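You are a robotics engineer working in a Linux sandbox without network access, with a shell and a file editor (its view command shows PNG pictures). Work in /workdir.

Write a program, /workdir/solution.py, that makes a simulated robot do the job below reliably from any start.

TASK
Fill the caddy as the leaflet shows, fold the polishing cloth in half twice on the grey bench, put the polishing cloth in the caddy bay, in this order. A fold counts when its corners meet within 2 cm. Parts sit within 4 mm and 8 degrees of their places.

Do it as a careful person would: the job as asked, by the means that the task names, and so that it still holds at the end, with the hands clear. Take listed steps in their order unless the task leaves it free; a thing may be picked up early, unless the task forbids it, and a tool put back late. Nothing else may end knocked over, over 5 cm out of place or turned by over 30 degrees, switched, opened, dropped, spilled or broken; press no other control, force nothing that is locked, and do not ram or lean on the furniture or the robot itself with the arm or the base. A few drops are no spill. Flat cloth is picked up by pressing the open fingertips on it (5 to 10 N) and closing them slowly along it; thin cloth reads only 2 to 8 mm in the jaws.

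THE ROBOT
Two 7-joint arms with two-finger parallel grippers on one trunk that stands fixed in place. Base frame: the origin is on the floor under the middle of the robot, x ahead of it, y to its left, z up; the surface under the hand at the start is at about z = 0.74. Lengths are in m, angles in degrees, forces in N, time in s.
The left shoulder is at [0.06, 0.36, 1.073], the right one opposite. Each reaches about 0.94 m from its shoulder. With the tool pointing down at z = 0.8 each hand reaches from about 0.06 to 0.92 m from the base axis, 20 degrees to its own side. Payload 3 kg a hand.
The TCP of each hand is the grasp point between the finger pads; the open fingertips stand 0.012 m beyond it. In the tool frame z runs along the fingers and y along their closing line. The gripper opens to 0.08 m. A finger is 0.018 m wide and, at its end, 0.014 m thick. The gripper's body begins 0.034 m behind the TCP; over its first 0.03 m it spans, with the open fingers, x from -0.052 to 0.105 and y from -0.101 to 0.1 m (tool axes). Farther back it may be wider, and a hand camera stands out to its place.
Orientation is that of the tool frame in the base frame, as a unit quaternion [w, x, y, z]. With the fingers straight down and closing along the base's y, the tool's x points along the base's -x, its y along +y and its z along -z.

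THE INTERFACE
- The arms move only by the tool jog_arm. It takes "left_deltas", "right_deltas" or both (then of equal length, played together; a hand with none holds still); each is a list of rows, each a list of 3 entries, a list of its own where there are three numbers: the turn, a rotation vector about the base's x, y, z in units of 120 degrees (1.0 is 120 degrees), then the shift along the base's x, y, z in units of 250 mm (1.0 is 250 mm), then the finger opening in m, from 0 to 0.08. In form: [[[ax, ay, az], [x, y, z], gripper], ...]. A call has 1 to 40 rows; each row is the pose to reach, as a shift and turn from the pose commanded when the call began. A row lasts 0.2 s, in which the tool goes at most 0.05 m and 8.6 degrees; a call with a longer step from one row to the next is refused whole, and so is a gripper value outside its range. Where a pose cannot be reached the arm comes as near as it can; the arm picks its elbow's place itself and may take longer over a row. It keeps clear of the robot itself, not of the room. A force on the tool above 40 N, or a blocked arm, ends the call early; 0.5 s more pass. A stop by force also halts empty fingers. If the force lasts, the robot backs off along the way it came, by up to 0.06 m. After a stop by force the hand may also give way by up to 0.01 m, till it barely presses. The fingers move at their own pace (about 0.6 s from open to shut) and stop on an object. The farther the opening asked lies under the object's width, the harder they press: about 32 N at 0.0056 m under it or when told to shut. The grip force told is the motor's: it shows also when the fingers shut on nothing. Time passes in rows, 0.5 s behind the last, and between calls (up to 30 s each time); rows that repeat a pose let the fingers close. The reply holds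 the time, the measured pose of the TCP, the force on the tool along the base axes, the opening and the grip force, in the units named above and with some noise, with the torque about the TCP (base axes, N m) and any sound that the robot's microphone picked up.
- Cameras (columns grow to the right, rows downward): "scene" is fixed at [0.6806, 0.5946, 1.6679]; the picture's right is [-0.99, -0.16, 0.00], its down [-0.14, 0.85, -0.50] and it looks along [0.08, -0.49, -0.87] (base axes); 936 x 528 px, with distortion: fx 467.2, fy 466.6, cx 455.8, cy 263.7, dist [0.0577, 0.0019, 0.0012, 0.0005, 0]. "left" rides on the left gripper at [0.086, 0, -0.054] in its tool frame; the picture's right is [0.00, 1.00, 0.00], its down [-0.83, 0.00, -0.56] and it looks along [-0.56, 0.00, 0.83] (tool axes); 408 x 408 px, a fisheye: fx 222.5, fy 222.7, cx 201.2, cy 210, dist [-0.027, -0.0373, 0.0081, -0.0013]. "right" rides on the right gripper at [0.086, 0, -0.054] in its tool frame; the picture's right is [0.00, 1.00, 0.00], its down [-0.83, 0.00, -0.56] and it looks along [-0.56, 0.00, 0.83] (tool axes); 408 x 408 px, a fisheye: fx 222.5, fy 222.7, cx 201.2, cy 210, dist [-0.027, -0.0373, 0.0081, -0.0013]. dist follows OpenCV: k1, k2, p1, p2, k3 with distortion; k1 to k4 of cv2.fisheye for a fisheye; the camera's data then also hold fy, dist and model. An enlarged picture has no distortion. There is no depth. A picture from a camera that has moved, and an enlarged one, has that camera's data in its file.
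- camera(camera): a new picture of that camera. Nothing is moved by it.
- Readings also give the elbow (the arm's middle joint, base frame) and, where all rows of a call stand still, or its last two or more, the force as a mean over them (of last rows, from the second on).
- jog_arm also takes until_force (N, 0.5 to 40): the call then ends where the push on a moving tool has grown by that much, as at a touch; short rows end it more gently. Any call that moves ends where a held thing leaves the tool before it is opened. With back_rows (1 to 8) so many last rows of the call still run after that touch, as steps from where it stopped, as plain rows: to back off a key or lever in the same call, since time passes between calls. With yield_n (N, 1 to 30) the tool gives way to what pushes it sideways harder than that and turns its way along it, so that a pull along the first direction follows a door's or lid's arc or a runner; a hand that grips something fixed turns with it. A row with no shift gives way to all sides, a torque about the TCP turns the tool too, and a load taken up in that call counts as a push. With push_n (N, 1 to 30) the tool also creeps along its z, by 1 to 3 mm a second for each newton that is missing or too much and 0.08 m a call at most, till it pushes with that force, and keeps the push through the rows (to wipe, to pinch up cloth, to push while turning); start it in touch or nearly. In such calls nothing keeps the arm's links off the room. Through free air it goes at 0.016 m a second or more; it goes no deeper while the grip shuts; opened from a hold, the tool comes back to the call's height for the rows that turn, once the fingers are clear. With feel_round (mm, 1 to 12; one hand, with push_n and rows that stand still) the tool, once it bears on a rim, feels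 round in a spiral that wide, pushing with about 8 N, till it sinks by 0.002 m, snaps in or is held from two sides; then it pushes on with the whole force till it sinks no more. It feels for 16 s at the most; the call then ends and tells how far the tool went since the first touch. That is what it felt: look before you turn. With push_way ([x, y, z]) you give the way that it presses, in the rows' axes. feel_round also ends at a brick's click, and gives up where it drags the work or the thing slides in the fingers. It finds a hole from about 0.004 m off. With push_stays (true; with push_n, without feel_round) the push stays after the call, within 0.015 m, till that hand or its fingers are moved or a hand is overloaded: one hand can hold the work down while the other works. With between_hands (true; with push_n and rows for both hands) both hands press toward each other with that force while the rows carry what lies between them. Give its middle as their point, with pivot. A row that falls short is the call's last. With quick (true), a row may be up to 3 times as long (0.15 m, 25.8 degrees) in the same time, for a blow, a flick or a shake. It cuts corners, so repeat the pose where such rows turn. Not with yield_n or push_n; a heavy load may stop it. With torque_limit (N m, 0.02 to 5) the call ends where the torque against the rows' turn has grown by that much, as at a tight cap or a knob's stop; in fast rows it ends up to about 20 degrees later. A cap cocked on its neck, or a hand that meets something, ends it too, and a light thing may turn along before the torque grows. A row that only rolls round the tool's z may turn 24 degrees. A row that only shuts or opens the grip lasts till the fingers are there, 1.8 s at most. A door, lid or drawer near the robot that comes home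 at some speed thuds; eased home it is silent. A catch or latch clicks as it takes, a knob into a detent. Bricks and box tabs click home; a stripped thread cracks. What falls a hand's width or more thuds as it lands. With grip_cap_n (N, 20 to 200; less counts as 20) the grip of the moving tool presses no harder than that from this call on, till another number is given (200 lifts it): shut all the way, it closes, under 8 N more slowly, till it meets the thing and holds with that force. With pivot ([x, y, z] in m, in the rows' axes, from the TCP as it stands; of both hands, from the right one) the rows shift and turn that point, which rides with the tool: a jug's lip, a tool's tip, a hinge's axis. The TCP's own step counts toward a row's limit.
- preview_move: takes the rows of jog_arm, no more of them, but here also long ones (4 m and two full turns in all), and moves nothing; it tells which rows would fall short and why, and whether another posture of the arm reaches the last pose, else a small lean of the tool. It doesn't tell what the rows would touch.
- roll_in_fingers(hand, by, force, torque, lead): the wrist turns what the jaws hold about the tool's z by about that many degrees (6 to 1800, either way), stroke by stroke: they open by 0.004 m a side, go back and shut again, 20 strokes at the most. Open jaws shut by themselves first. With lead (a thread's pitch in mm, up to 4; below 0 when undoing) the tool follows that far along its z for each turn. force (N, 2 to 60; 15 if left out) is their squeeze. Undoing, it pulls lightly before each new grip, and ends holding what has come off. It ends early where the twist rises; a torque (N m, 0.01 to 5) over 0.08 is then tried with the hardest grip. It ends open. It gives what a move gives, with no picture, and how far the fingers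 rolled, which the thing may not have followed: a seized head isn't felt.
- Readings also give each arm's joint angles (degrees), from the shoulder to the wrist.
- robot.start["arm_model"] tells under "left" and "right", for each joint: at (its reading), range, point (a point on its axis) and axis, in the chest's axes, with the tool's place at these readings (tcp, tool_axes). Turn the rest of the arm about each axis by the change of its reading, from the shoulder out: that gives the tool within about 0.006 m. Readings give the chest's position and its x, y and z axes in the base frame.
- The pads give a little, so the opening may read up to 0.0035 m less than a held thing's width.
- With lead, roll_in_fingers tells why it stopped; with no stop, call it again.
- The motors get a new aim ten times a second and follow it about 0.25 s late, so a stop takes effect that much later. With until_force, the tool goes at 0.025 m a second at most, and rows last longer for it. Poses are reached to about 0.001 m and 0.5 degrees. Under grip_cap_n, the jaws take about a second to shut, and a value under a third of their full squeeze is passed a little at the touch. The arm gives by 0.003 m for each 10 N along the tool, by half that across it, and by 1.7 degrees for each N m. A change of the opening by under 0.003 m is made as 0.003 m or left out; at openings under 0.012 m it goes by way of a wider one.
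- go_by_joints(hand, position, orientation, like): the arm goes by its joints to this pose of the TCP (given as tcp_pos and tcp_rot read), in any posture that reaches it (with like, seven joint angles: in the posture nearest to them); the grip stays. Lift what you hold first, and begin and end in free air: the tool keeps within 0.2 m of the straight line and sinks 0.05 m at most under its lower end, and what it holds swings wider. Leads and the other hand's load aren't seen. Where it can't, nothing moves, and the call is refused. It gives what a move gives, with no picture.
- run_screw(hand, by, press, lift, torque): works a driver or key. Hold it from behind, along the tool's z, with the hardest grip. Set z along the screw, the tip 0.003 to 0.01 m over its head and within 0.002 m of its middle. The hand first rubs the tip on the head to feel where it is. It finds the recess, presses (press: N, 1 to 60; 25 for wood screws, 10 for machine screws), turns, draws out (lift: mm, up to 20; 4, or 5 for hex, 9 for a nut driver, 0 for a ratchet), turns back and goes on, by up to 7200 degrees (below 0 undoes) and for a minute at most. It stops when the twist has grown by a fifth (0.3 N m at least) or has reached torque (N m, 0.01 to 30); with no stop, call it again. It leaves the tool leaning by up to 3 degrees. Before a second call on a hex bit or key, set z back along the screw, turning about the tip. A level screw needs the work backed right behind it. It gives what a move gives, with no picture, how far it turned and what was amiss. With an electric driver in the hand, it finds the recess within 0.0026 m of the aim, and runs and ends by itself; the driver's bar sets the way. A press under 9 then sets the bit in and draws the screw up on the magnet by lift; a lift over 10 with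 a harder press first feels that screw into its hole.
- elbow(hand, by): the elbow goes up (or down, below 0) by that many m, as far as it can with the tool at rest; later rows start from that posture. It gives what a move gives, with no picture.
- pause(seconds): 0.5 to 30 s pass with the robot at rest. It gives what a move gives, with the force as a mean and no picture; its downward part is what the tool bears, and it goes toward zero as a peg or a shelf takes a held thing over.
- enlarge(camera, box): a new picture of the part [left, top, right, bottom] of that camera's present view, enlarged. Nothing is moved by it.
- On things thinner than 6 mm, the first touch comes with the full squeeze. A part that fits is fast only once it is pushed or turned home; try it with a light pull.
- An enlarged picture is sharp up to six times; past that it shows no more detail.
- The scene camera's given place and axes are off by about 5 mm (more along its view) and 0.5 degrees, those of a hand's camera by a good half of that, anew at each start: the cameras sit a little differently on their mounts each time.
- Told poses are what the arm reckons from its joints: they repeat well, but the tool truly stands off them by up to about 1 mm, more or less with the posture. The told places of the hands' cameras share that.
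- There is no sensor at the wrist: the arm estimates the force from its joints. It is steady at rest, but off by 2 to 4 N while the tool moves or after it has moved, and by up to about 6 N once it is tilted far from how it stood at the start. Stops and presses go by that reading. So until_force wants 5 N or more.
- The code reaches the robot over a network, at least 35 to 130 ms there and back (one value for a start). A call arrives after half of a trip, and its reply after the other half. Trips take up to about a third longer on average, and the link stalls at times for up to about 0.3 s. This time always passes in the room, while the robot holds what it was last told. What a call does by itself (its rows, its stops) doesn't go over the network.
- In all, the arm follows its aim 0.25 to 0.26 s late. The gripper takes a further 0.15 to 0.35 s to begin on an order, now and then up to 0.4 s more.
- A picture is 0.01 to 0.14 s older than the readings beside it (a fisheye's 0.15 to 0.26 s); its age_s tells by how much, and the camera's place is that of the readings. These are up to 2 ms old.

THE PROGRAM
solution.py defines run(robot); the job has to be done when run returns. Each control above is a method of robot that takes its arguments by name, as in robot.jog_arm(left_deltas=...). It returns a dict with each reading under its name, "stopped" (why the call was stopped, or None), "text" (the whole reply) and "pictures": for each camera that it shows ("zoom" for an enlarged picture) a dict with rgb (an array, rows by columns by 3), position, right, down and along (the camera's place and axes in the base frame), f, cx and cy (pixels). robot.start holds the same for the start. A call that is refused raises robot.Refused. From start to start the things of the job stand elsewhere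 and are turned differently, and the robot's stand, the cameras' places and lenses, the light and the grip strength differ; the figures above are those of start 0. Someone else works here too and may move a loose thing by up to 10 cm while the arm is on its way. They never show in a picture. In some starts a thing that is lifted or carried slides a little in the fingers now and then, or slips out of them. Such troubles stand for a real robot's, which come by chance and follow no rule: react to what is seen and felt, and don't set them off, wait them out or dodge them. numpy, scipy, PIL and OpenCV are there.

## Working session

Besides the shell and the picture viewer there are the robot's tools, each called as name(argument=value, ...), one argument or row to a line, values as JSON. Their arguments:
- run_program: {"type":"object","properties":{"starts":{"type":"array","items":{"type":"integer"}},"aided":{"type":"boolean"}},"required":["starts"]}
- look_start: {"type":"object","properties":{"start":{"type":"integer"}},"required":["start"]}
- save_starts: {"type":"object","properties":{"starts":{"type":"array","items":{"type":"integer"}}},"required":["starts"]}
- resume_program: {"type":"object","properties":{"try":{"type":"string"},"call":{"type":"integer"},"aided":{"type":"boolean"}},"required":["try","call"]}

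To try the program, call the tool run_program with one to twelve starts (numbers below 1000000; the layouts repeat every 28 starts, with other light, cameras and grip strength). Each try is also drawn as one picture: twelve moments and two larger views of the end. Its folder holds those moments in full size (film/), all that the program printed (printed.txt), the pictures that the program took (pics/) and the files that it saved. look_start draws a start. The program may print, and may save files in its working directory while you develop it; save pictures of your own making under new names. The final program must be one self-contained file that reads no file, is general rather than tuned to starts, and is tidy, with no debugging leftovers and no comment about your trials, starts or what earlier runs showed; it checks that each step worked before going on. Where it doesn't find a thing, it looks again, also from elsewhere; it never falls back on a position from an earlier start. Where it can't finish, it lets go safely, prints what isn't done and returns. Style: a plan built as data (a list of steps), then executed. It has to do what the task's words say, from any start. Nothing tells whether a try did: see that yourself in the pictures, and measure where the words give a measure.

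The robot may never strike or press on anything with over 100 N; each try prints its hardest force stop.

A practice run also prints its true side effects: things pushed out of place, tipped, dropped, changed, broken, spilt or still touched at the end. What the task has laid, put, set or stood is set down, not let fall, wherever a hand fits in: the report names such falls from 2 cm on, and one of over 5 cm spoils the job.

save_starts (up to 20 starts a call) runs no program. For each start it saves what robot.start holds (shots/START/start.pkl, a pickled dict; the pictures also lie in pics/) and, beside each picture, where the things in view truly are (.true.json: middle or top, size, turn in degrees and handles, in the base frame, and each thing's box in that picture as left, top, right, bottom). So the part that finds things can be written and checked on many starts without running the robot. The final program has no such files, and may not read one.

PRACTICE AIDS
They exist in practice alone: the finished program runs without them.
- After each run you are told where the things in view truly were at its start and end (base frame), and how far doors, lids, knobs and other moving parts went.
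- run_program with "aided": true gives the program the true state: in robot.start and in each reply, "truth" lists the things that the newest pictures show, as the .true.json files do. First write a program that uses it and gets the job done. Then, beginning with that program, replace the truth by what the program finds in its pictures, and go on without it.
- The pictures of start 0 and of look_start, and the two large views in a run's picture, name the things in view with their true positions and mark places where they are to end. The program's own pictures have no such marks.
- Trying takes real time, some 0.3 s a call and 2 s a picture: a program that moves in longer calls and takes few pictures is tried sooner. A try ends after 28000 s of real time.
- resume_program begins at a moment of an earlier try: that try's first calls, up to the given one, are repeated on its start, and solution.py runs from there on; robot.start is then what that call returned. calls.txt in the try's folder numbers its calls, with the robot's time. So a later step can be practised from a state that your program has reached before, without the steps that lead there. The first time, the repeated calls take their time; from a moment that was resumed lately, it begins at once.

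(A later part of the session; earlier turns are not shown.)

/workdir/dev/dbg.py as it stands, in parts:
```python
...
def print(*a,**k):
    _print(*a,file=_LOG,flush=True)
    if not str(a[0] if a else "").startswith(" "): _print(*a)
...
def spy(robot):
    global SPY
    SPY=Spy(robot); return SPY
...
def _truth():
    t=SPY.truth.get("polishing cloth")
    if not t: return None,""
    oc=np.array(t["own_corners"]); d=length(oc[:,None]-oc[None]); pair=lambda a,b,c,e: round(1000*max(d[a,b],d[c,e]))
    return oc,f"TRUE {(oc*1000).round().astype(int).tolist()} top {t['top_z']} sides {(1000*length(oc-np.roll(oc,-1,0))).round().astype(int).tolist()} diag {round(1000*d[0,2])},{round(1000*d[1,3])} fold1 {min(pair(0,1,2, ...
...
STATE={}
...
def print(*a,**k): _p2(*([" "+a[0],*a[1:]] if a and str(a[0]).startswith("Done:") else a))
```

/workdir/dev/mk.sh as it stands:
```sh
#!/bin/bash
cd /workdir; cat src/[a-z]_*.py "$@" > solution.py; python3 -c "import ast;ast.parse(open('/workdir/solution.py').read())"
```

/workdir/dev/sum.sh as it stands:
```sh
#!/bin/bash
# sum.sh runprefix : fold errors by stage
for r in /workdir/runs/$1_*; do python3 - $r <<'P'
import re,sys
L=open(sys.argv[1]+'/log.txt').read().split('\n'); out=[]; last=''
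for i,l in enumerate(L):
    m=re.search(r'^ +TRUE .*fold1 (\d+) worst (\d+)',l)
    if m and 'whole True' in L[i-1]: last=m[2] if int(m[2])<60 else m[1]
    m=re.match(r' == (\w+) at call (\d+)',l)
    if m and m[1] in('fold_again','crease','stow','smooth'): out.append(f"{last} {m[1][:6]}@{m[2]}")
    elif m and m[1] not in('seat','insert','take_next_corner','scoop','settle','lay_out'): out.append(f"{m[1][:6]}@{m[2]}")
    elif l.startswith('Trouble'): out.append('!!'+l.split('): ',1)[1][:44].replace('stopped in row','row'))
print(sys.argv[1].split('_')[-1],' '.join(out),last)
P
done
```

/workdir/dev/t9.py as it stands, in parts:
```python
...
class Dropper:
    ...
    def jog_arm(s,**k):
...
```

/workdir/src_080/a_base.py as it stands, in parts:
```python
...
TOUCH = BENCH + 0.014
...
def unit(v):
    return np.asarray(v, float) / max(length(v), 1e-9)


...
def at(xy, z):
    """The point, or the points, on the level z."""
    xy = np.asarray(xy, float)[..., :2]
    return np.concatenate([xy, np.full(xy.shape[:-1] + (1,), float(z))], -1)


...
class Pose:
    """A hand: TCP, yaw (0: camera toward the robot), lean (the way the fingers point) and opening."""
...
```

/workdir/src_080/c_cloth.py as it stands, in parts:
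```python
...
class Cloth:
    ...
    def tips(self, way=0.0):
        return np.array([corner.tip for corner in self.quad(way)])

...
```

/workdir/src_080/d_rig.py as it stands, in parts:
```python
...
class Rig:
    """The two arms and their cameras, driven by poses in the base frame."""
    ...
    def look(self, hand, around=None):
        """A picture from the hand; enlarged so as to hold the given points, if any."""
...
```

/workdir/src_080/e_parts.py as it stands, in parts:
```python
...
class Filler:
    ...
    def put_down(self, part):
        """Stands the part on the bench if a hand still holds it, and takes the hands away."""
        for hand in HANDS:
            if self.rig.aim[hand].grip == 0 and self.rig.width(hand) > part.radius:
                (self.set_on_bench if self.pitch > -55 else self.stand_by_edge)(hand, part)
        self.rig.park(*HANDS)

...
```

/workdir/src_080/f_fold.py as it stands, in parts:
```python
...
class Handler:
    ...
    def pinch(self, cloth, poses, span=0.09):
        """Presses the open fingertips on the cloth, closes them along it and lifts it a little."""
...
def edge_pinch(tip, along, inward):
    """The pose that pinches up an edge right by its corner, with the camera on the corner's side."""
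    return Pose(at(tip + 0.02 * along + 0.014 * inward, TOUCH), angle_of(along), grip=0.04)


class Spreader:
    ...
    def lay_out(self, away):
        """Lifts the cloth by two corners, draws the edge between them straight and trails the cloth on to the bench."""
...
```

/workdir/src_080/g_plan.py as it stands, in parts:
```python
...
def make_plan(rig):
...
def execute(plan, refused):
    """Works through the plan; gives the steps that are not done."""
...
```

```bash
cd /workdir; cat > dev/t8.py <<'P'
SPREADING_ROUNDS=20
def run(robot):
    """parts, spread, then a deliberate mess (kind by the layout), then the rest"""
    rig=Rig(spy(robot)); plan=make_plan(rig); h=STATE["Handler"]; sp=STATE["Spreader"]
    T={t["name"]:t for t in robot.start["truth"]}; kind=KINDS[round(T["swab tube"]["centre"][0]*1000)]
    execute(plan[:{1:6,2:8}.get(kind,5)],robot.Refused); print("KIND",kind)
    if kind in (0,3,4):
        c=h.look(); t=c.tips()
        pose={0:Pose(at(c.centre+[0,-0.11],TOUCH),90,grip=0.044),3:edge_pinch(t[1],unit(t[0]-t[1]),unit(t[2]-t[1])),4:Pose(at(c.centre,TOUCH),90,grip=0.05)}[kind]
        h.pinch(c,{"right":pose}); h.put_down()
    if kind==5:
        c=h.look(); t=c.tips()
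        h.pinch(c,{"right":edge_pinch(t[1],unit(t[0]-t[1]),unit(t[2]-t[1])),"left":edge_pinch(t[3],unit(t[2]-t[3]),unit(t[0]-t[3]))}); sp.lay_out(True)
    sp.rounds=0
    left=execute(plan[4:7],robot.Refused); print("left",[s.task for s in left]); print(_truth()[1][-40:],"calls",SPY.n,"rounds",sp.rounds)
KINDS={717:0,630:1,721:2,703:3,775:4,731:5}
P
dev/mk.sh dev/dbg.py dev/t8.py
```

```text
(no output)
```

run_program(
  starts=[1024,1025,1028,1029,1031,1033],
  aided=true,
)

```text
start 1024: the program ran to its end; ended at 964 s after 575 calls; force stops 0; side effects: none; picture: runs/081_start1024/film.png
truly, at the start (base frame, m): care caddy middle [0.636, 0.345, 0.752], turned -90.0 degrees; pocket spray middle [0.638, -0.275, 0.789], turned -90.0 degrees; swab tube middle [0.717, -0.259, 0.776], turned -77.0 degrees; dusting brush middle [0.532, -0.287, 0.781], turned -70.0 degrees; polishing cloth middle [0.641, -0.014, 0.755], its own corners [[0.673, 0.052, 0.746], [0.61, 0.009, 0.741], [0.599, -0.133, 0.741], [0.745, 0.013, 0.741]], 25% lying open; grey bench top [0.838, 0.075, 0.74], turned -90.0 degrees; caddy bay top [0.608, 0.345, 0.744], turned -90.0 degrees
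truly, at the end (base frame, m): care caddy middle [0.636, 0.345, 0.752], turned -90.0 degrees; pocket spray middle [0.734, 0.411, 0.793], turned -12.0 degrees; swab tube middle [0.734, 0.341, 0.78], turned -62.0 degrees; dusting brush middle [0.735, 0.277, 0.785], turned -52.0 degrees; polishing cloth middle [0.642, 0.009, 0.745], its own corners [[0.713, 0.08, 0.743], [0.711, 0.081, 0.744], [0.704, 0.081, 0.747], [0.712, 0.071, 0.741]], 27% lying open; grey bench top [0.838, 0.075, 0.74], turned -90.0 degrees; caddy bay top [0.608, 0.345, 0.744], turned -90.0 degrees
KIND 0
Trouble (fold the cloth in half): the cloth is not in sight
Trouble (fold the cloth in half): the cloth does not lie flat within reach
left []
2, 8, 14, 9] diag 10,10 fold1 9 worst 14 calls 575 rounds 11

start 1025: the program ran to its end; ended at 694 s after 397 calls; force stops 0; side effects: none; picture: runs/081_start1025/film.png
truly, at the start (base frame, m): care caddy middle [0.539, 0.359, 0.752], turned -89.0 degrees; pocket spray middle [0.538, -0.225, 0.789], turned -90.0 degrees; swab tube middle [0.63, -0.202, 0.776], turned -96.0 degrees; dusting brush middle [0.442, -0.206, 0.781], turned -87.0 degrees; polishing cloth middle [0.541, 0.036, 0.755], its own corners [[0.573, 0.102, 0.746], [0.51, 0.058, 0.741], [0.499, -0.083, 0.741], [0.645, 0.063, 0.741]], 25% lying open; grey bench top [0.738, 0.125, 0.74], turned -90.0 degrees; caddy bay top [0.511, 0.359, 0.744], turned -89.0 degrees; care caddy leaflet middle [0.939, 0.046, 0.873], turned -87.0 degrees
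truly, at the end (base frame, m): care caddy middle [0.539, 0.359, 0.752], turned -89.0 degrees; pocket spray middle [0.635, 0.428, 0.793], turned -5.0 degrees; swab tube middle [0.636, 0.357, 0.78], turned -70.0 degrees; dusting brush middle [0.639, 0.295, 0.785], turned -48.0 degrees; polishing cloth middle [0.542, 0.01, 0.744], its own corners [[0.615, 0.075, 0.741], [0.605, 0.08, 0.752], [0.615, 0.081, 0.75], [0.615, 0.075, 0.745]], 27% lying open; grey bench top [0.738, 0.125, 0.74], turned -90.0 degrees; caddy bay top [0.511, 0.359, 0.744], turned -89.0 degrees; care caddy leaflet middle [0.939, 0.046, 0.873], turned -87.0 degrees
KIND 1
left []
, 10, 8, 4] diag 11,13 fold1 10 worst 16 calls 397 rounds 6

start 1028: the program ran to its end; ended at 1495 s after 869 calls; force stops 2, the hardest at 40 N; side effects: none; picture: runs/081_start1028/film.png
truly, at the start (base frame, m): care caddy middle [0.639, 0.388, 0.752], turned -90.0 degrees; pocket spray middle [0.638, -0.225, 0.789], turned -90.0 degrees; swab tube middle [0.721, -0.203, 0.776], turned -64.0 degrees; dusting brush middle [0.533, -0.23, 0.781], turned -108.0 degrees; polishing cloth middle [0.641, 0.036, 0.755], its own corners [[0.673, 0.102, 0.746], [0.61, 0.059, 0.741], [0.599, -0.083, 0.741], [0.745, 0.063, 0.741]], 25% lying open; grey bench top [0.838, 0.125, 0.74], turned -90.0 degrees; caddy bay top [0.611, 0.388, 0.744], turned -90.0 degrees
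truly, at the end (base frame, m): care caddy middle [0.64, 0.388, 0.752], turned -89.0 degrees; pocket spray middle [0.738, 0.456, 0.793], turned 0.0 degrees; swab tube middle [0.739, 0.385, 0.78], turned -51.0 degrees; dusting brush middle [0.74, 0.322, 0.785], turned -98.0 degrees; polishing cloth middle [0.675, -0.014, 0.745], its own corners [[0.576, 0.162, 0.747], [0.567, -0.083, 0.741], [0.763, -0.182, 0.741], [0.754, 0.059, 0.751]], 78% lying open; grey bench top [0.838, 0.125, 0.74], turned -90.0 degrees; caddy bay top [0.612, 0.388, 0.744], turned -89.0 degrees; care caddy leaflet middle [1.047, 0.216, 0.873], turned -76.0 degrees
Trouble (stand the pocket spray in its socket): stopped in row 3 (right hand): the held thing left the tool; the commanded pose is now the measured one
Trouble (stand the pocket spray in its socket): stopped in row 4 (left hand): the held thing left the tool; the commanded pose is now the measured one
KIND 2
Trouble (spread the cloth out): the cloth is no longer where it was
Trouble (spread the cloth out): the cloth does not come to lie flat
left ['spread the cloth out', 'fold the cloth in half', 'fold the cloth in half again']
1, 206] diag 392,235 fold1 220 worst 392 calls 869 rounds 20

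start 1029: the program ran to its end; ended at 627 s after 366 calls; force stops 0; side effects: none; picture: runs/081_start1029/film.png
truly, at the start (base frame, m): care caddy middle [0.584, 0.366, 0.752], turned -90.0 degrees; pocket spray middle [0.588, -0.275, 0.789], turned -90.0 degrees; swab tube middle [0.703, -0.274, 0.776], turned -81.0 degrees; dusting brush middle [0.469, -0.255, 0.781], turned -69.0 degrees; polishing cloth middle [0.591, -0.014, 0.755], its own corners [[0.623, 0.052, 0.746], [0.56, 0.009, 0.741], [0.549, -0.133, 0.741], [0.695, 0.013, 0.741]], 25% lying open; grey bench top [0.788, 0.075, 0.74], turned -90.0 degrees; caddy bay top [0.556, 0.366, 0.744], turned -90.0 degrees
truly, at the end (base frame, m): care caddy middle [0.584, 0.366, 0.752], turned -90.0 degrees; pocket spray middle [0.681, 0.432, 0.793], turned -5.0 degrees; swab tube middle [0.681, 0.362, 0.78], turned -54.0 degrees; dusting brush middle [0.683, 0.298, 0.785], turned -34.0 degrees; polishing cloth middle [0.592, 0.012, 0.744], its own corners [[0.666, 0.081, 0.744], [0.658, 0.079, 0.747], [0.665, 0.078, 0.741], [0.664, 0.079, 0.742]], 27% lying open; grey bench top [0.788, 0.075, 0.74], turned -90.0 degrees; caddy bay top [0.556, 0.366, 0.744], turned -90.0 degrees; care caddy leaflet middle [0.991, 0.007, 0.873], turned -86.0 degrees
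Trouble (stand the pocket spray in its socket): stopped in row 3 (left hand): the held thing left the tool; the commanded pose is now the measured one
KIND 3
left []
es [9, 9, 2, 3] diag 4,8 fold1 9 worst 9 calls 366 rounds 3

start 1031: the program ran to its end; ended at 708 s after 400 calls; force stops 0; side effects: none; picture: runs/081_start1031/film.png
truly, at the start (base frame, m): care caddy middle [0.688, 0.395, 0.752], turned -90.0 degrees; pocket spray middle [0.688, -0.225, 0.789], turned -90.0 degrees; swab tube middle [0.775, -0.208, 0.776], turned -85.0 degrees; dusting brush middle [0.602, -0.247, 0.781], turned -95.0 degrees; polishing cloth middle [0.691, 0.036, 0.755], its own corners [[0.723, 0.102, 0.746], [0.66, 0.058, 0.741], [0.649, -0.083, 0.741], [0.795, 0.063, 0.741]], 25% lying open; grey bench top [0.888, 0.125, 0.74], turned -90.0 degrees; caddy bay top [0.66, 0.395, 0.744], turned -90.0 degrees
truly, at the end (base frame, m): care caddy middle [0.688, 0.395, 0.752], turned -90.0 degrees; pocket spray middle [0.786, 0.461, 0.793], turned -23.0 degrees; swab tube middle [0.786, 0.39, 0.78], turned -74.0 degrees; dusting brush middle [0.786, 0.327, 0.785], turned -70.0 degrees; polishing cloth middle [0.636, 0.015, 0.744], its own corners [[0.705, 0.084, 0.741], [0.702, 0.087, 0.742], [0.704, 0.093, 0.747], [0.697, 0.092, 0.747]], 27% lying open; grey bench top [0.888, 0.125, 0.74], turned -90.0 degrees; caddy bay top [0.66, 0.395, 0.744], turned -90.0 degrees
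KIND 4
left []
[4, 8, 7, 13] diag 11,9 fold1 7 worst 13 calls 400 rounds 7

start 1033: the program ran to its end; ended at 954 s after 533 calls; force stops 0; side effects: none; picture: runs/081_start1033/film.png
truly, at the start (base frame, m): care caddy middle [0.636, 0.357, 0.752], turned -90.0 degrees; pocket spray middle [0.638, -0.225, 0.789], turned -90.0 degrees; swab tube middle [0.731, -0.207, 0.776], turned -96.0 degrees; dusting brush middle [0.543, -0.22, 0.781], turned -95.0 degrees; polishing cloth middle [0.641, 0.036, 0.755], its own corners [[0.673, 0.102, 0.746], [0.61, 0.059, 0.741], [0.599, -0.083, 0.741], [0.745, 0.063, 0.741]], 25% lying open; grey bench top [0.838, 0.125, 0.74], turned -90.0 degrees; caddy bay top [0.608, 0.357, 0.744], turned -90.0 degrees
truly, at the end (base frame, m): care caddy middle [0.636, 0.357, 0.752], turned -90.0 degrees; pocket spray middle [0.734, 0.424, 0.793], turned -20.0 degrees; swab tube middle [0.734, 0.355, 0.78], turned -82.0 degrees; dusting brush middle [0.735, 0.29, 0.785], turned -70.0 degrees; polishing cloth middle [0.641, 0.007, 0.744], its own corners [[0.713, 0.079, 0.75], [0.71, 0.076, 0.744], [0.714, 0.072, 0.741], [0.701, 0.078, 0.757]], 27% lying open; grey bench top [0.838, 0.125, 0.74], turned -90.0 degrees; caddy bay top [0.608, 0.357, 0.744], turned -90.0 degrees
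KIND 5
Trouble (spread the cloth out): the cloth is no longer where it was
Trouble (spread the cloth out): the cloth is no longer where it was
left []
```

```bash
cd /workdir; dev/sum.sh 081
```

```text
start1024 spread@167 take_u@170 peel@170 square@200 put_do@220 spread@224 take_u@228 take_u@247 slide@247 take_u@256 take_u@275 peel@275 put_do@295 take_u@305 peel@305 fold_o@340 !!the cloth is not in sight put_do@392 fold_o@394 !!the cloth does not lie flat within reach put_do@396 spread@398 take_u@400 peel@400 put_do@419 take_u@429 peel@429 put_do@449 take_u@460 peel@460 take_u@495 fold_o@514 12 fold_a@534 14
start1025 spread@173 take_u@176 peel@176 square@206 fold_o@217 spread@237 take_u@239 take_u@258 take_u@277 peel@277 take_u@306 square@326 fold_o@337 12 fold_a@357 16
start1028 !!row 3 (right hand): the held thin take_l@62 move_c@62 take_l@81 !!row 4 (left hand): the held thing take_l@103 spread@246 take_u@248 peel@248 square@277 fold_o@288 11 fold_a@308 18 crease@349 spread@356 take_u@359 slide@359 take_u@368 peel@368 put_do@387 take_u@396 peel@396 put_do@420 take_u@430 peel@430 put_do@449 take_u@459 peel@459 put_do@479 take_u@490 peel@490 put_do@510 take_u@521 peel@521 put_do@540 take_u@550 peel@550 put_do@570 take_u@580 peel@580 take_u@613 peel@613 put_do@633 take_u@644 take_u@663 peel@663 put_do@682 take_u@693 peel@693 !!the cloth is no longer where it was put_do@696 spread@698 take_u@702 peel@702 put_do@721 take_u@732 peel@732 put_do@752 take_u@762 peel@762 put_do@783 take_u@794 peel@794 take_u@827 slide@827 take_u@836 take_u@855 !!the cloth does not come to lie flat put_do@867 208
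start1029 !!row 3 (left hand): the held thing spread@205 take_u@207 peel@207 square@236 put_do@256 spread@260 take_u@264 take_u@288 fold_o@307 6 fold_a@328 9
start1031 spread@158 take_u@160 slide@160 take_u@171 peel@171 square@200 put_do@220 spread@224 take_u@228 peel@228 take_u@261 take_u@280 slide@280 take_u@291 take_u@311 slide@311 take_u@321 fold_o@340 12 fold_a@360 13
start1033 spread@157 take_u@160 peel@160 square@189 spread@215 take_u@222 slide@222 take_u@233 take_u@252 take_u@271 take_u@290 take_u@309 take_u@328 peel@328 put_do@347 take_u@356 peel@356 put_do@375 take_u@384 !!the cloth is no longer where it was put_do@387 spread@389 take_u@396 take_u@414 slide@414 take_u@424 !!the cloth is no longer where it was put_do@427 spread@429 take_u@435 take_u@453 fold_o@472 9 fold_a@492 21
```

```bash
cd /workdir; grep -n -B3 -A1 "40 N\|above 40\|force on the tool went\|blocked" runs/081_start1028/log.txt | cut -c1-260 | head -40; grep -n "stopped" runs/081_start1028/log.txt | grep -v "as much as was asked" | cut -c1-330
```

```text
1116-  #765 camera {'camera': 'left'}
1117-  #766 t=1314.4 real=2667 n=4  l [0.5382, 0.1951, 0.7592] F[-0.6, -2.2, -2.3] w0.0395 ey0.35 q3 18 
1118-  #767 t=1316.3 real=2670 n=7 {'push_n': 7} l [0.538, 0.1951, 0.7528] F[-3.0, -1.5, 6.2] w0.0397 ey0.35 q3 18 
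1119:  #768 t=1317.2 real=2673 n=2 {'push_n': 7, 'grip_cap_n': 60} l [0.5373, 0.1937, 0.7529] F[-3.2, -2.6, -3.2] w0.0086 ey0.35 q3 18 stopped in row 1 (left hand): the force on the tool passed its limit at 40 N (the readings are from after the  stops so far: 
1120:  #769 t=1318.2 real=2677 n=2 {'push_n': 7, 'grip_cap_n': 60} l [0.5392, 0.1951, 0.7528] F[0.6, -1.0, -1.8] w0.0026 ey0.35 q3 18 stopped in row 1 (left hand): the force on the tool passed its limit at 40 N (the readings are from after the  stops so far: 2
1121:  #770 t=1319.2 real=2680 n=2 {'push_n': 7, 'grip_cap_n': 60} l [0.5391, 0.1951, 0.7528] F[-4.1, 0.9, 11.0] w0.0026 ey0.35 q3 18  stops so far: 2, the hardest at 40 N
1122:  #771 t=1320.8 real=2686 n=5  l [0.5386, 0.1945, 0.7738] F[0.5, -0.9, -4.0] w0.0026 ey0.35 q3 20  stops so far: 2, the hardest at 40 N
1123:  #772 t=1322.3 real=2692 n=5  l [0.5369, 0.2497, 0.8801] F[0.2, -1.4, -3.0] w0.0026 ey0.36 q3 31  stops so far: 2, the hardest at 40 N
1124- == take_next_corner at call 772 real 2692
1125:  #773 t=1325.3 real=2700 n=12  r [0.5031, -0.0005, 0.9472] F[-0.6, -1.4, 0.0] w0.0795 ey-0.28 q3 20  stops so far: 2, the hardest at 40 N
1126-  #774 enlarge {'camera': 'right', 'box': [104, 28, 333, 258]}
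1127-   > cloth c774 whole False area 0.0493 tips [[571, 334], [496, 91], [654, -12], [689, 348]] sides [254, 189, 361, 118] flaw [3.1, 6.5, 4.6, 0.6] skew 36
1128-         TRUE [[539, 278, 872], [519, 128, 741], [636, -13, 743], [543, 130, 750]] top 0.901 sides [200, 183, 171, 192] diag 333,26 fold1 192 worst 333
1129:  #775 t=1326.7 real=2705 n=2  l [0.5376, 0.2798, 0.9005] F[0.6, -1.2, -1.8] w0.0026 ey0.36 q3 31  stops so far: 2, the hardest at 40 N
1130- == take_next_corner at call 775 real 2705
1131:  #776 t=1328.1 real=2710 n=4  r [0.5031, 0.0288, 0.9472] F[-0.9, -1.5, 0.6] w0.0795 ey-0.27 q3 20  stops so far: 2, the hardest at 40 N
1132-  #777 enlarge {'camera': 'right', 'box': [104, 28, 333, 258]}
1133-   > cloth c777 whole False area 0.0513 tips [[540, 343], [495, 116], [657, 31], [689, 378]] sides [232, 183, 348, 153] flaw [3.2, 4.0, 4.3, 0.6] skew 7
1134-         TRUE [[539, 308, 892], [497, 191, 741], [652, 29, 741], [536, 184, 750]] top 0.92 sides [196, 224, 194, 189] diag 337,41 fold1 196 worst 337
1135:  #778 t=1330.3 real=2718 n=5  l [0.6455, 0.2845, 0.8798] F[-1.5, -1.5, -1.3] w0.0026 ey0.39 q3 25  stops so far: 2, the hardest at 40 N
1136- == take_next_corner at call 778 real 2718
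1137:  #779 t=1332.1 real=2723 n=6  r [0.6102, 0.0346, 0.9472] F[-1.2, -1.5, 0.8] w0.0795 ey-0.25 q3 17  stops so far: 2, the hardest at 40 N
1138-  #780 enlarge {'camera': 'right', 'box': [104, 28, 333, 258]}
1139-   > cloth c780 whole False area 0.0434 tips [[702, 383], [517, 133], [627, 13], [759, 383]] sides [311, 163, 392, 58] flaw [2.9, 3.8, 1.4, 1.4] skew 29
1140-         TRUE [[646, 313, 872], [543, 217, 741], [622, 14, 742], [564, 194, 750]] top 0.899 sides [192, 218, 189, 189] diag 327,32 fold1 192 worst 327
1141:  #781 t=1334.4 real=2732 n=6  l [0.5118, 0.2854, 0.8803] F[0.6, -1.7, -3.1] w0.0026 ey0.36 q3 30  stops so far: 2, the hardest at 40 N
1142- == take_next_corner at call 781 real 2732
1143:  #782 t=1336.4 real=2739 n=7  r [0.4773, 0.0345, 0.9473] F[-0.3, -1.2, 0.2] w0.0795 ey-0.27 q3 20  stops so far: 2, the hardest at 40 N
1144-  #783 enlarge {'camera': 'right', 'box': [104, 28, 333, 258]}
1145-   > cloth c783 whole False area 0.0460 tips [[554, 376], [515, 116], [644, 28], [665, 383]] sides [262, 156, 355, 112] flaw [3.0, 3.9, 6.6, 1.0] skew 54
1146-         TRUE [[513, 314, 872], [521, 210, 741], [636, 29, 743], [546, 194, 747]] top 0.899 sides [167, 214, 188, 176] diag 336,30 fold1 188 worst 336
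1147- == put_down at call 783 real 2741
1148:  #784 t=1338.0 real=2745 n=1  r [0.4774, 0.0345, 0.9473] F[-0.1, -1.4, 0.2] w0.0397 ey-0.27 q3 20  stops so far: 2, the hardest at 40 N
1149:  #785 t=1340.8 real=2752 n=11  r [0.52, -0.3301, 1.0008] F[-0.5, -1.4, 0.1] w0.0795 ey-0.36 q3 1  stops so far: 2, the hardest at 40 N
1150:  #786 t=1349.4 real=2775 n=40  l [0.6016, 0.0604, 0.9] F[0.3, -1.7, -3.2] w0.0026 ey0.34 q3 40  stops so far: 2, the hardest at 40 N
1151:  #787 t=1351.0 real=2781 n=5  l [0.6021, 0.0994, 0.7704] F[0.6, -2.0, -2.1] w0.0026 ey0.34 q3 30  stops so far: 2, the hardest at 40 N
1152:  #788 t=1352.3 real=2784 n=1  l [0.6016, 0.1002, 0.7702] F[0.7, -1.6, -2.4] w0.0426 ey0.34 q3 30  stops so far: 2, the hardest at 40 N
1153:  #789 t=1354.3 real=2788 n=7  l [0.6018, 0.1004, 0.8206] F[0.5, -1.4, -2.1] w0.0426 ey0.35 q3 34  stops so far: 2, the hardest at 40 N
1154:  #790 t=1355.3 real=2791 n=2  l [0.6017, 0.0997, 0.8749] F[0.9, -1.4, -3.5] w0.0426 ey0.35 q3 39  stops so far: 2, the hardest at 40 N
1155:  #791 t=1357.0 real=2793 n=6  l [0.5612, 0.2151, 0.9373] F[-0.5, -1.7, -2.5] w0.0795 ey0.35 q3 38  stops so far: 2, the hardest at 40 N
56:  #46 t=71.3 real=94 n=3  r [0.6388, -0.2263, 0.9218] F[0.5, -1.3, -0.3] w0.0 ey-0.35 q3 22 stopped in row 3 (right hand): the held thing left the tool; the commanded pose is now the measured one
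57:Trouble (stand the pocket spray in its socket): stopped in row 3 (right hand): the held thing left the tool; the commanded pose is now the measured one
116:  #86 t=146.9 real=185 n=4  l [0.515, 0.0018, 0.8983] F[0.8, 0.2, -3.2] w0.0 ey0.30 q3 38 stopped in row 4 (left hand): the held thing left the tool; the commanded pose is now the measured one
117:Trouble (stand the pocket spray in its socket): stopped in row 4 (left hand): the held thing left the tool; the commanded pose is now the measured one
1119:  #768 t=1317.2 real=2673 n=2 {'push_n': 7, 'grip_cap_n': 60} l [0.5373, 0.1937, 0.7529] F[-3.2, -2.6, -3.2] w0.0086 ey0.35 q3 18 stopped in row 1 (left hand): the force on the tool passed its limit at 40 N (the readings are from after the  stops so far: 1, the hardest at 40 N
1120:  #769 t=1318.2 real=2677 n=2 {'push_n': 7, 'grip_cap_n': 60} l [0.5392, 0.1951, 0.7528] F[0.6, -1.0, -1.8] w0.0026 ey0.35 q3 18 stopped in row 1 (left hand): the force on the tool passed its limit at 40 N (the readings are from after the  stops so far: 2, the hardest at 40 N
```

```bash
cd /workdir; awk '/== fold_once at call 340/,/== spread at call 398/' runs/081_start1024/log.txt | cut -c1-220 | sed 's/ey-\?0[.0-9]* q3 -\?[0-9]*//g' | head -60
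```

```text
 == fold_once at call 340 real 1104
  #341 t=572.0 real=1105 n=4  r [0.6311, -0.0467, 1.0447] F[-0.3, 0.7, -0.1] w0.0366  
  #342 enlarge {'camera': 'right', 'box': [82, 30, 323, 271]}
   > cloth c342 whole True area 0.0861 tips [[483, 100], [489, -197], [768, -196], [769, 106]] sides [297, 279, 303, 286] flaw [1.0, 0.5, 0.9, 0.8] skew -1
         TRUE [[768, 99, 742], [756, -186, 742], [492, -194, 747], [487, 97, 747]] top 0.756 sides [285, 264, 291, 281] diag 403,390 fold1 281 worst 403
  #343 t=574.5 real=1108 n=7  l [0.5728, 0.2062, 0.9371] F[2.7, 1.5, 0.9] w0.044  | r [0.63, -0.1114, 0.9601] F[-0.6, 0.4, 0.6] w0.0437  
  #344 t=577.3 real=1110 n=11  l [0.6259, 0.0832, 0.8338] F[1.2, 1.3, 0.5] w0.044  | r [0.6285, -0.1768, 0.8341] F[0.3, 0.4, -0.2] w0.0437  
  #345 camera {'camera': 'left'}
  #346 t=578.7 real=1112 n=4  l [0.6259, 0.083, 0.7605] F[2.3, 0.9, 0.7] w0.044  | r [0.6288, -0.1768, 0.7602] F[-1.8, 0.9, 0.6] w0.0437  
  #347 t=580.8 real=1116 n=7 {'push_n': 7} l [0.6265, 0.0828, 0.7536] F[0.3, 0.5, 7.0] w0.044  | r [0.6287, -0.1771, 0.7536] F[-1.6, 0.2, 7.1] w0.0437  
  #348 t=583.1 real=1122 n=2 {'push_n': 7, 'grip_cap_n': 60} l [0.6271, 0.0829, 0.7538] F[1.9, 1.0, 7.2] w0.0022  | r [0.629, -0.1761, 0.7537] F[-1.2, 1.0, 8.6] w0.0025  
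  #349 t=584.7 real=1126 n=5  l [0.6245, 0.0829, 0.7751] F[1.1, 0.6, -0.5] w0.0022  | r [0.6273, -0.1773, 0.7754] F[-1.5, 1.6, 0.6] w0.0025  
  #350 t=588.7 real=1136 n=17  l [0.4087, 0.0903, 0.7856] F[1.6, 1.0, 0.1] w0.0022  | r [0.4092, -0.1696, 0.785] F[-1.0, 0.5, -0.9] w0.0025  
  #351 t=592.4 real=1150 n=15  l [0.6286, 0.0901, 0.7723] F[2.9, 1.8, -0.9] w0.0025  | r [0.629, -0.1703, 0.7719] F[-0.1, -0.5, 0.6] w0.0025  
  #352 t=593.5 real=1153 n=1  l [0.6289, 0.0904, 0.7723] F[2.1, 2.0, -2.1] w0.0124  | r [0.6287, -0.1705, 0.7718] F[0.1, -0.5, -0.4] w0.0124  
  #353 t=595.8 real=1158 n=8  l [0.6538, 0.0908, 0.82] F[1.4, 2.8, -0.8] w0.0124  | r [0.6538, -0.1705, 0.8201] F[-0.2, -0.5, -0.3] w0.0124  
  #354 t=596.8 real=1160 n=2  l [0.6543, 0.0907, 0.8746] F[1.9, 1.2, -2.9] w0.0124  
  #355 t=598.9 real=1166 n=8  l [0.5865, 0.2106, 0.9375] F[3.7, 1.3, -1.3] w0.0797  
  #356 t=601.3 real=1172 n=9  l [0.5201, 0.3304, 1.0005] F[2.1, 1.7, -0.5] w0.0797  
  #357 t=602.2 real=1175 n=2  r [0.6536, -0.1703, 0.8749] F[-1.4, -0.7, 0.9] w0.0124  
  #358 t=604.2 real=1181 n=7  r [0.6094, -0.106, 0.959] F[-0.6, 0.9, -0.9] w0.0124  
  #359 t=606.8 real=1189 n=10  r [0.5658, -0.0402, 1.0443] F[-0.9, -0.3, -0.2] w0.0124  
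  #360 enlarge {'camera': 'right', 'box': [80, 32, 321, 272]}
   > cloth c360 whole False area 0.0355 tips [[546, 38], [575, -145], [761, -101], [761, 3]] sides [185, 191, 104, 217] flaw [2.1, 2.5, 1.5, 6.1] skew 18
         TRUE [[608, -9, 745], [551, -104, 924], [541, -87, 931], [615, -7, 745]] top 1.046 sides [211, 21, 216, 7] diag 213,213 fold1 21 worst 216
  #361 t=608.9 real=1195 n=5  r [0.6402, -0.0544, 1.0636] F[-0.5, 0.1, -0.4] w0.0124  
  #362 enlarge {'camera': 'right', 'box': [84, 37, 316, 268]}
   > cloth c362 whole False area 0.0408 tips [[621, 43], [641, -172], [849, -120], [849, -11]] sides [217, 215, 109, 234] flaw [1.5, 1.5, 1.3, 1.5] skew 17
         TRUE [[633, -31, 742], [625, -116, 942], [616, -102, 947], [645, -24, 745]] top 1.064 sides [217, 17, 218, 14] diag 218,218 fold1 17 worst 218
  #363 t=611.1 real=1201 n=5  r [0.6854, -0.0681, 1.1014] F[-0.3, -0.5, -0.6] w0.0124  
  #364 enlarge {'camera': 'right', 'box': [93, 43, 308, 258]}
   > cloth c364 whole False area 0.0558 tips [[689, 35], [697, -203], [964, -141], [962, -18]] sides [239, 274, 123, 279] flaw [2.2, 1.2, 1.0, 0.8] skew 3
         TRUE [[691, -49, 780], [666, -130, 979], [657, -110, 982], [704, -43, 783]] top 1.101 sides [216, 22, 215, 15] diag 214,218 fold1 22 worst 218
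  #365 t=613.6 real=1208 n=6  r [0.6339, -0.0002, 1.044] F[0.1, -0.5, -0.4] w0.0124  
  #366 enlarge {'camera': 'right', 'box': [81, 30, 322, 271]}
   > cloth c366 whole False area 0.0359 tips [[621, 85], [629, -103], [832, -58], [832, 41]] sides [188, 208, 99, 215] flaw [2.1, 2.6, 1.3, 3.8] skew 5
         TRUE [[671, 25, 742], [610, -61, 922], [605, -46, 928], [678, 32, 743]] top 1.045 sides [209, 17, 214, 10] diag 210,213 fold1 17 worst 214
  #367 t=616.0 real=1215 n=5  r [0.6839, -0.0138, 1.0625] F[-0.5, 0.2, -0.7] w0.0124  
  #368 enlarge {'camera': 'right', 'box': [85, 33, 316, 265]}
   > cloth c368 whole False area 0.0469 tips [[680, 83], [684, -134], [929, -81], [929, 31]] sides [217, 251, 112, 254] flaw [1.7, 1.0, 1.2, 0.7] skew 3
         TRUE [[680, 6, 741], [666, -76, 940], [657, -58, 944], [700, 14, 745]] top 1.063 sides [216, 21, 216, 22] diag 214,217 fold1 22 worst 217
  #369 t=618.3 real=1221 n=5  r [0.7222, -0.0291, 1.0986] F[-0.3, 0.0, -0.1] w0.0124  
  #370 enlarge {'camera': 'right', 'box': [93, 39, 308, 254]}
   > cloth c370 whole False area 0.0634 tips [[730, 73], [733, -160], [1043, -107], [1043, 21]] sides [233, 314, 128, 317] flaw [2.1, 1.0, 0.9, 0.6] skew 2
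         TRUE [[727, -9, 777], [704, -90, 975], [696, -71, 977], [750, -2, 781]] top 1.098 sides [215, 21, 215, 24] diag 212,218 fold1 24 worst 218
  #371 t=621.7 real=1228 n=10  r [0.4636, -0.0005, 1.0442] F[0.0, -0.7, -0.2] w0.0124  
  #372 enlarge {'camera': 'right', 'box': [80, 31, 321, 272]}
   > cloth c372 whole False area 0.0362 tips [[424, 75], [458, -104], [661, -51], [661, 47]] sides [182, 210, 97, 238] flaw [3.1, 2.4, 1.0, 3.2] skew 15
         TRUE [[490, 11, 743], [426, -53, 921], [423, -38, 927], [506, 31, 741]] top 1.045 sides [200, 16, 215, 26] diag 202,214 fold1 26 worst 215
  #373 t=624.0 real=1234 n=5  r [0.5295, -0.0025, 1.0641] F[-1.0, 0.4, -0.4] w0.0124  
  #374 enlarge {'camera': 'right', 'box': [85, 36, 316, 267]}
   > cloth c374 whole False area 0.0424 tips [[512, 99], [526, -124], [741, -66], [740, 43]] sides [223, 223, 109, 235] flaw [1.4, 1.3, 1.4, 2.6] skew 11
         TRUE [[523, 14, 743], [512, -68, 944], [501, -48, 947], [537, 24, 745]] top 1.065 sides [217, 23, 217, 17] diag 214,221 fold1 23 worst 221
  #375 t=626.5 real=1240 n=6  r [0.6, -0.0171, 1.103] F[-0.6, 0.8, 1.3] w0.0124  
  #376 enlarge {'camera': 'right', 'box': [93, 45, 308, 260]}
   > cloth c376 whole False area 0.0486 tips [[585, 74], [606, -151], [840, -81], [840, 34]] sides [225, 244, 115, 258] flaw [2.2, 1.0, 1.3, 6.3] skew 0
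         TRUE [[602, -2, 782], [580, -78, 981], [573, -58, 985], [629, 6, 785]] top 1.104 sides [214, 22, 217, 28] diag 213,219 fold1 28 worst 219
  #377 t=629.6 real=1247 n=9  r [0.6334, -0.2207, 1.0441] F[-0.1, 0.7, 0.1] w0.0124  
  #378 enlarge {'camera': 'right', 'box': [80, 31, 321, 272]}
   > cloth c378 whole False area 0.0340 tips [[626, -162], [601, -299], [831, -276], [831, -178]] sides [139, 231, 98, 205] flaw [2.1, 1.5, 1.5, 7.7] skew -26
```

```bash
cd /workdir; awk '/== square_up at call 277/,/== crease/' runs/081_start1028/log.txt | grep -v "^  #" | cut -c1-220 | head -30
```

```text
 == square_up at call 277 real 697
   > cloth c288 whole True area 0.0876 tips [[493, 118], [485, -174], [776, -187], [783, 111]] sides [292, 291, 298, 291] flaw [0.6, 0.7, 0.9, 0.9] skew 3
         TRUE [[494, 117, 741], [486, -173, 742], [774, -187, 742], [784, 105, 741]] top 0.749 sides [290, 288, 292, 290] diag 413,408 fold1 290 worst 413
 Done: spread the cloth out
 == fold_once at call 288 real 730
   > cloth c290 whole True area 0.0877 tips [[492, 118], [484, -175], [776, -187], [783, 111]] sides [292, 292, 298, 290] flaw [0.6, 0.6, 0.8, 0.9] skew 3
         TRUE [[494, 117, 741], [486, -173, 742], [774, -187, 742], [784, 105, 741]] top 0.749 sides [290, 288, 292, 290] diag 413,408 fold1 290 worst 413
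   > cloth c308 whole True area 0.0463 tips [[490, 106], [498, -191], [648, -197], [644, 113]] sides [297, 150, 309, 154] flaw [0.5, 0.6, 0.9, 0.8] skew 4
         TRUE [[492, 105, 743], [499, -186, 747], [499, -189, 746], [503, 104, 741]] top 0.755 sides [291, 3, 293, 11] diag 294,290 fold1 11 worst 294
 Done: fold the cloth in half
 == fold_again at call 308 real 815
   > cloth c310 whole True area 0.0464 tips [[490, 106], [498, -191], [648, -196], [645, 112]] sides [297, 150, 308, 155] flaw [0.6, 0.6, 0.8, 0.7] skew 3
         TRUE [[492, 105, 743], [499, -186, 747], [499, -189, 746], [503, 104, 741]] top 0.755 sides [291, 3, 293, 11] diag 294,290 fold1 11 worst 294
   > cloth c323 whole True area 0.0455 tips [[420, 70], [413, -77], [722, -76], [712, 77]] sides [147, 309, 153, 292] flaw [0.7, 0.8, 0.9, 0.7] skew -0
         TRUE [[711, 76, 743], [422, 71, 744], [418, 70, 742], [710, 66, 741]] top 0.755 sides [289, 5, 292, 10] diag 293,288 fold1 10 worst 293
 == scoop at call 323 real 856
   > cloth c336 whole False area 0.0124 tips [[554, 73], [555, -9], [712, 3], [712, 76]] sides [82, 156, 73, 158] flaw [0.8, 1.4, 0.5, 0.5] skew -6
         TRUE [[708, 76, 743], [561, 70, 868], [560, 70, 865], [707, 65, 741]] top 0.872 sides [193, 3, 192, 11] diag 192,194 fold1 11 worst 194
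   > cloth c337 whole False area 0.0120 tips [[556, 9], [552, -76], [723, -66], [709, -3]] sides [85, 171, 64, 154] flaw [1.2, 0.9, 1.3, 0.8] skew 10
         TRUE [[708, 76, 743], [561, 70, 867], [559, 70, 865], [707, 65, 741]] top 0.872 sides [192, 3, 193, 11] diag 193,193 fold1 11 worst 193
   > cloth c349 whole True area 0.0235 tips [[566, 80], [563, -78], [718, -79], [713, 76]] sides [158, 155, 154, 148] flaw [1.1, 0.8, 0.8, 1.0] skew 6
         TRUE [[714, 74, 742], [705, 77, 743], [702, 76, 747], [713, 63, 741]] top 0.761 sides [10, 5, 18, 11] diag 13,16 fold1 11 worst 18
 Done: fold the cloth in half again
 == crease at call 349 real 950
```

```bash
cd /workdir; grep -h -A14 "held thing left" runs/0[4-8]*/log.txt | grep -v "^Trouble" | grep "held thing left\|find_part" | grep -v "^--" | awk '/held thing left/{print substr($0,1,75); n=0; next} n<1{print "      ",$3,$4,substr($0,index($0,"TRUE")); n++}' | head -60; cat > solution.py <<'P'
def run(robot):
    def show(tag):
        r=robot.camera(camera="scene"); t={x["name"]:x for x in r.get("truth") or []}["polishing cloth"]; print(tag,t["own_corners"],t["top_z"])
    show("lifted")
    robot.enlarge(camera="right",box=[120,180,290,350])
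    for g in (0.02,0.03,0.045,0.06):
        robot.jog_arm(right_deltas=[[[0,0,0],[0,0,0],g]]); show(g)
    robot.jog_arm(right_deltas=[[[0,0,0],[0,0,0.16],0.06],[[0,0,0],[0,0,0.32],0.06]]); show("up")
P
```

```text
  #76 t=122.0 real=171 n=14  r [0.5111, 0.0003, 0.866] F[-0.6, 0.6, 1.0] w0
SETBACK stopped in row 11 (right hand): the held thing left the tool; the c
       dusting brush TRUE [0.524, -0.257, 0.781] tilt 0 z [0.74, 0.823]
  #139 t=225.7 real=349 n=3  l [0.7835, 0.3593, 0.92] F[-0.2, -0.4, -1.7] w
       swab tube TRUE [0.8, 0.376, 0.774] tilt 89 z [0.761, 0.787]
  #264 t=426.2 real=303 n=9  l [0.8364, 0.1732, 0.8705] F[-1.9, 0.5, -1.4] 
       dusting brush TRUE [0.593, -0.246, 0.781] tilt 0 z [0.74, 0.823]
  #298 t=482.6 real=374 n=13  l [0.6623, 0.0454, 0.9209] F[-1.4, -0.4, -1.2
  #61 t=102.7 real=132 n=3  l [0.5145, -0.0297, 0.9211] F[0.7, 0.8, 0.3] w0
       pocket spray TRUE [0.456, -0.037, 0.756] tilt 90 z [0.735, 0.777]
  #84 t=139.3 real=179 n=13  r [0.4923, -0.0739, 0.9211] F[0.0, 0.9, -1.1] 
       swab tube TRUE [0.536, -0.116, 0.776] tilt 0 z [0.74, 0.812]
  #61 t=104.3 real=135 n=3  l [0.4116, -0.0312, 0.9211] F[1.5, -0.3, 2.2] w
       pocket spray TRUE [0.415, -0.028, 0.789] tilt 0 z [0.74, 0.838]
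  #75 t=131.9 real=166 n=3  l [0.4154, -0.028, 0.9202] F[0.8, -1.3, 0.6] w0
       pocket spray TRUE [0.418, -0.026, 0.789] tilt 0 z [0.74, 0.838]
  #63 t=109.8 real=124 n=3  l [0.6104, -0.0021, 0.9199] F[-0.5, 0.7, 0.3] w
       pocket spray TRUE [0.607, -0.004, 0.789] tilt 0 z [0.74, 0.838]
  #101 t=169.8 real=209 n=16  l [0.5971, 0.3124, 0.9205] F[0.2, -0.3, 1.3] 
       dusting brush TRUE [0.422, -0.214, 0.781] tilt 0 z [0.74, 0.823]
  #97 t=159.2 real=202 n=3  l [0.5128, -0.0276, 0.9212] F[1.3, 0.5, -1.2] w
       swab tube TRUE [0.495, -0.007, 0.75] tilt 89 z [0.738, 0.762]
  #131 t=225.6 real=281 n=15  l [0.4903, 0.0156, 0.9219] F[-2.2, -0.1, 0.2]
       swab tube TRUE [0.474, -0.001, 0.776] tilt 0 z [0.74, 0.812]
  #45 t=70.7 real=83 n=3  r [0.7395, -0.2243, 0.9196] F[-0.7, -0.4, 0.3] w0
       pocket spray TRUE [0.737, -0.219, 0.789] tilt 0 z [0.74, 0.838]
  #114 t=183.2 real=241 n=10  l [0.8416, 0.3081, 0.9211] F[2.2, -0.4, 1.5] 
       dusting brush TRUE [0.627, -0.216, 0.781] tilt 0 z [0.74, 0.823]
  #287 t=502.3 real=833 n=5  l [0.7018, 0.0457, 0.7744] F[-3.6, -0.8, 0.2] 
  #44 t=70.5 real=81 n=3  r [0.5897, -0.2759, 0.9207] F[-0.1, 0.8, -0.2] w0
       pocket spray TRUE [0.588, -0.28, 0.789] tilt 0 z [0.74, 0.838]
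  #53 t=84.2 real=97 n=3  r [0.5895, -0.2805, 0.9212] F[0.8, 0.7, -1.3] w0.
       pocket spray TRUE [0.587, -0.281, 0.789] tilt 0 z [0.74, 0.838]
  #79 t=129.7 real=153 n=3  l [0.4597, -0.0312, 0.921] F[1.0, -0.1, -1.5] w
       pocket spray TRUE [0.463, -0.029, 0.789] tilt 0 z [0.74, 0.838]
  #105 t=169.3 real=219 n=16  l [0.6276, 0.1154, 0.9216] F[-1.7, -0.7, 0.0]
       swab tube TRUE [0.581, 0.029, 0.75] tilt 89 z [0.735, 0.766]
  #142 t=242.7 real=307 n=16  l [0.6618, 0.2061, 0.9198] F[-1.1, -0.8, 0.6]
       dusting brush TRUE [0.602, -0.247, 0.781] tilt 0 z [0.74, 0.823]
  #101 t=164.9 real=209 n=16  l [0.7163, 0.2731, 0.9213] F[0.7, 0.9, -0.5] 
       swab tube TRUE [0.674, 0.194, 0.75] tilt 89 z [0.736, 0.765]
  #101 t=163.7 real=195 n=15  l [0.7047, 0.3072, 0.9208] F[-2.1, -2.9, -0.9
       swab tube TRUE [0.676, 0.205, 0.75] tilt 89 z [0.736, 0.764]
  #137 t=232.5 real=269 n=15  l [0.6045, 0.1793, 0.9209] F[-0.2, -0.4, -2.0
       swab tube TRUE [0.547, 0.096, 0.75] tilt 89 z [0.738, 0.763]
 Trouble (stand the pocket spray in its socket): DROPPED the held thing lef
       swab tube TRUE [0.797, -0.27, 0.776] tilt 0 z [0.74, 0.812]
 Trouble (stand the pocket spray in its socket): DROPPED the held thing lef
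       swab tube TRUE [0.628, -0.25, 0.776] tilt 0 z [0.74, 0.812]
 Trouble (stand the pocket spray in its socket): DROPPED the held thing lef
       dusting brush TRUE [0.444, -0.274, 0.781] tilt 0 z [0.74, 0.823]
 Trouble (stand the pocket spray in its socket): DROPPED the held thing lef
       swab tube TRUE [0.739, -0.257, 0.776] tilt 0 z [0.74, 0.812]
 Trouble (stand the pocket spray in its socket): DROPPED the held thing lef
       swab tube TRUE [0.729, -0.199, 0.776] tilt 0 z [0.74, 0.812]
 Trouble (stand the pocket spray in its socket): DROPPED the held thing lef
  #75 t=123.6 real=175 n=1  l [0.6872, 0.4265, 0.8747] F[0.6, -0.4, -0.4] w
 Trouble (stand the swab tube in its socket): DROPPED the held thing left t
       swab tube TRUE [0.585, 0.13, 0.776] tilt 0 z [0.74, 0.812]
 Trouble (stand the swab tube in its socket): DROPPED the held thing left t
```

resume_program(
  try="081_start1024",
  call=353,
  aided=true,
)

```text
start 1024: the program ran to its end; ended at 602 s after 12 calls; force stops 0; side effects: none; picture: runs/082_start1024/film.png
truly, at the start (base frame, m): care caddy middle [0.636, 0.345, 0.752], turned -90.0 degrees; pocket spray middle [0.638, -0.275, 0.789], turned -90.0 degrees; swab tube middle [0.717, -0.259, 0.776], turned -77.0 degrees; dusting brush middle [0.532, -0.287, 0.781], turned -70.0 degrees; polishing cloth middle [0.641, -0.014, 0.755], its own corners [[0.673, 0.052, 0.746], [0.61, 0.009, 0.741], [0.599, -0.133, 0.741], [0.745, 0.013, 0.741]], 25% lying open; grey bench top [0.838, 0.075, 0.74], turned -90.0 degrees; caddy bay top [0.608, 0.345, 0.744], turned -90.0 degrees
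truly, at the end (base frame, m): care caddy middle [0.636, 0.345, 0.752], turned -90.0 degrees; pocket spray middle [0.734, 0.411, 0.793], turned -12.0 degrees; swab tube middle [0.734, 0.341, 0.78], turned -62.0 degrees; dusting brush middle [0.735, 0.277, 0.785], turned -52.0 degrees; polishing cloth middle [0.591, -0.061, 0.743], its own corners [[0.505, 0.078, 0.748], [0.554, -0.206, 0.755], [0.56, -0.221, 0.748], [0.503, 0.069, 0.753]], 51% lying open; grey bench top [0.838, 0.075, 0.74], turned -90.0 degrees; caddy bay top [0.608, 0.345, 0.744], turned -90.0 degrees; care caddy leaflet middle [1.046, 0.171, 0.873], turned -82.0 degrees
lifted [[0.505, 0.078, 0.748], [0.555, -0.206, 0.754], [0.562, -0.22, 0.748], [0.503, 0.069, 0.753]] 0.82
0.02 [[0.505, 0.078, 0.748], [0.554, -0.206, 0.755], [0.56, -0.221, 0.748], [0.503, 0.069, 0.753]] 0.755
0.03 [[0.505, 0.078, 0.748], [0.554, -0.206, 0.755], [0.56, -0.221, 0.748], [0.503, 0.069, 0.753]] 0.755
0.045 [[0.505, 0.078, 0.748], [0.554, -0.206, 0.755], [0.56, -0.221, 0.748], [0.503, 0.069, 0.753]] 0.755
0.06 [[0.505, 0.078, 0.748], [0.554, -0.206, 0.755], [0.56, -0.221, 0.748], [0.503, 0.069, 0.753]] 0.755
up [[0.505, 0.078, 0.748], [0.554, -0.206, 0.755], [0.56, -0.221, 0.748], [0.503, 0.069, 0.753]] 0.755
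```

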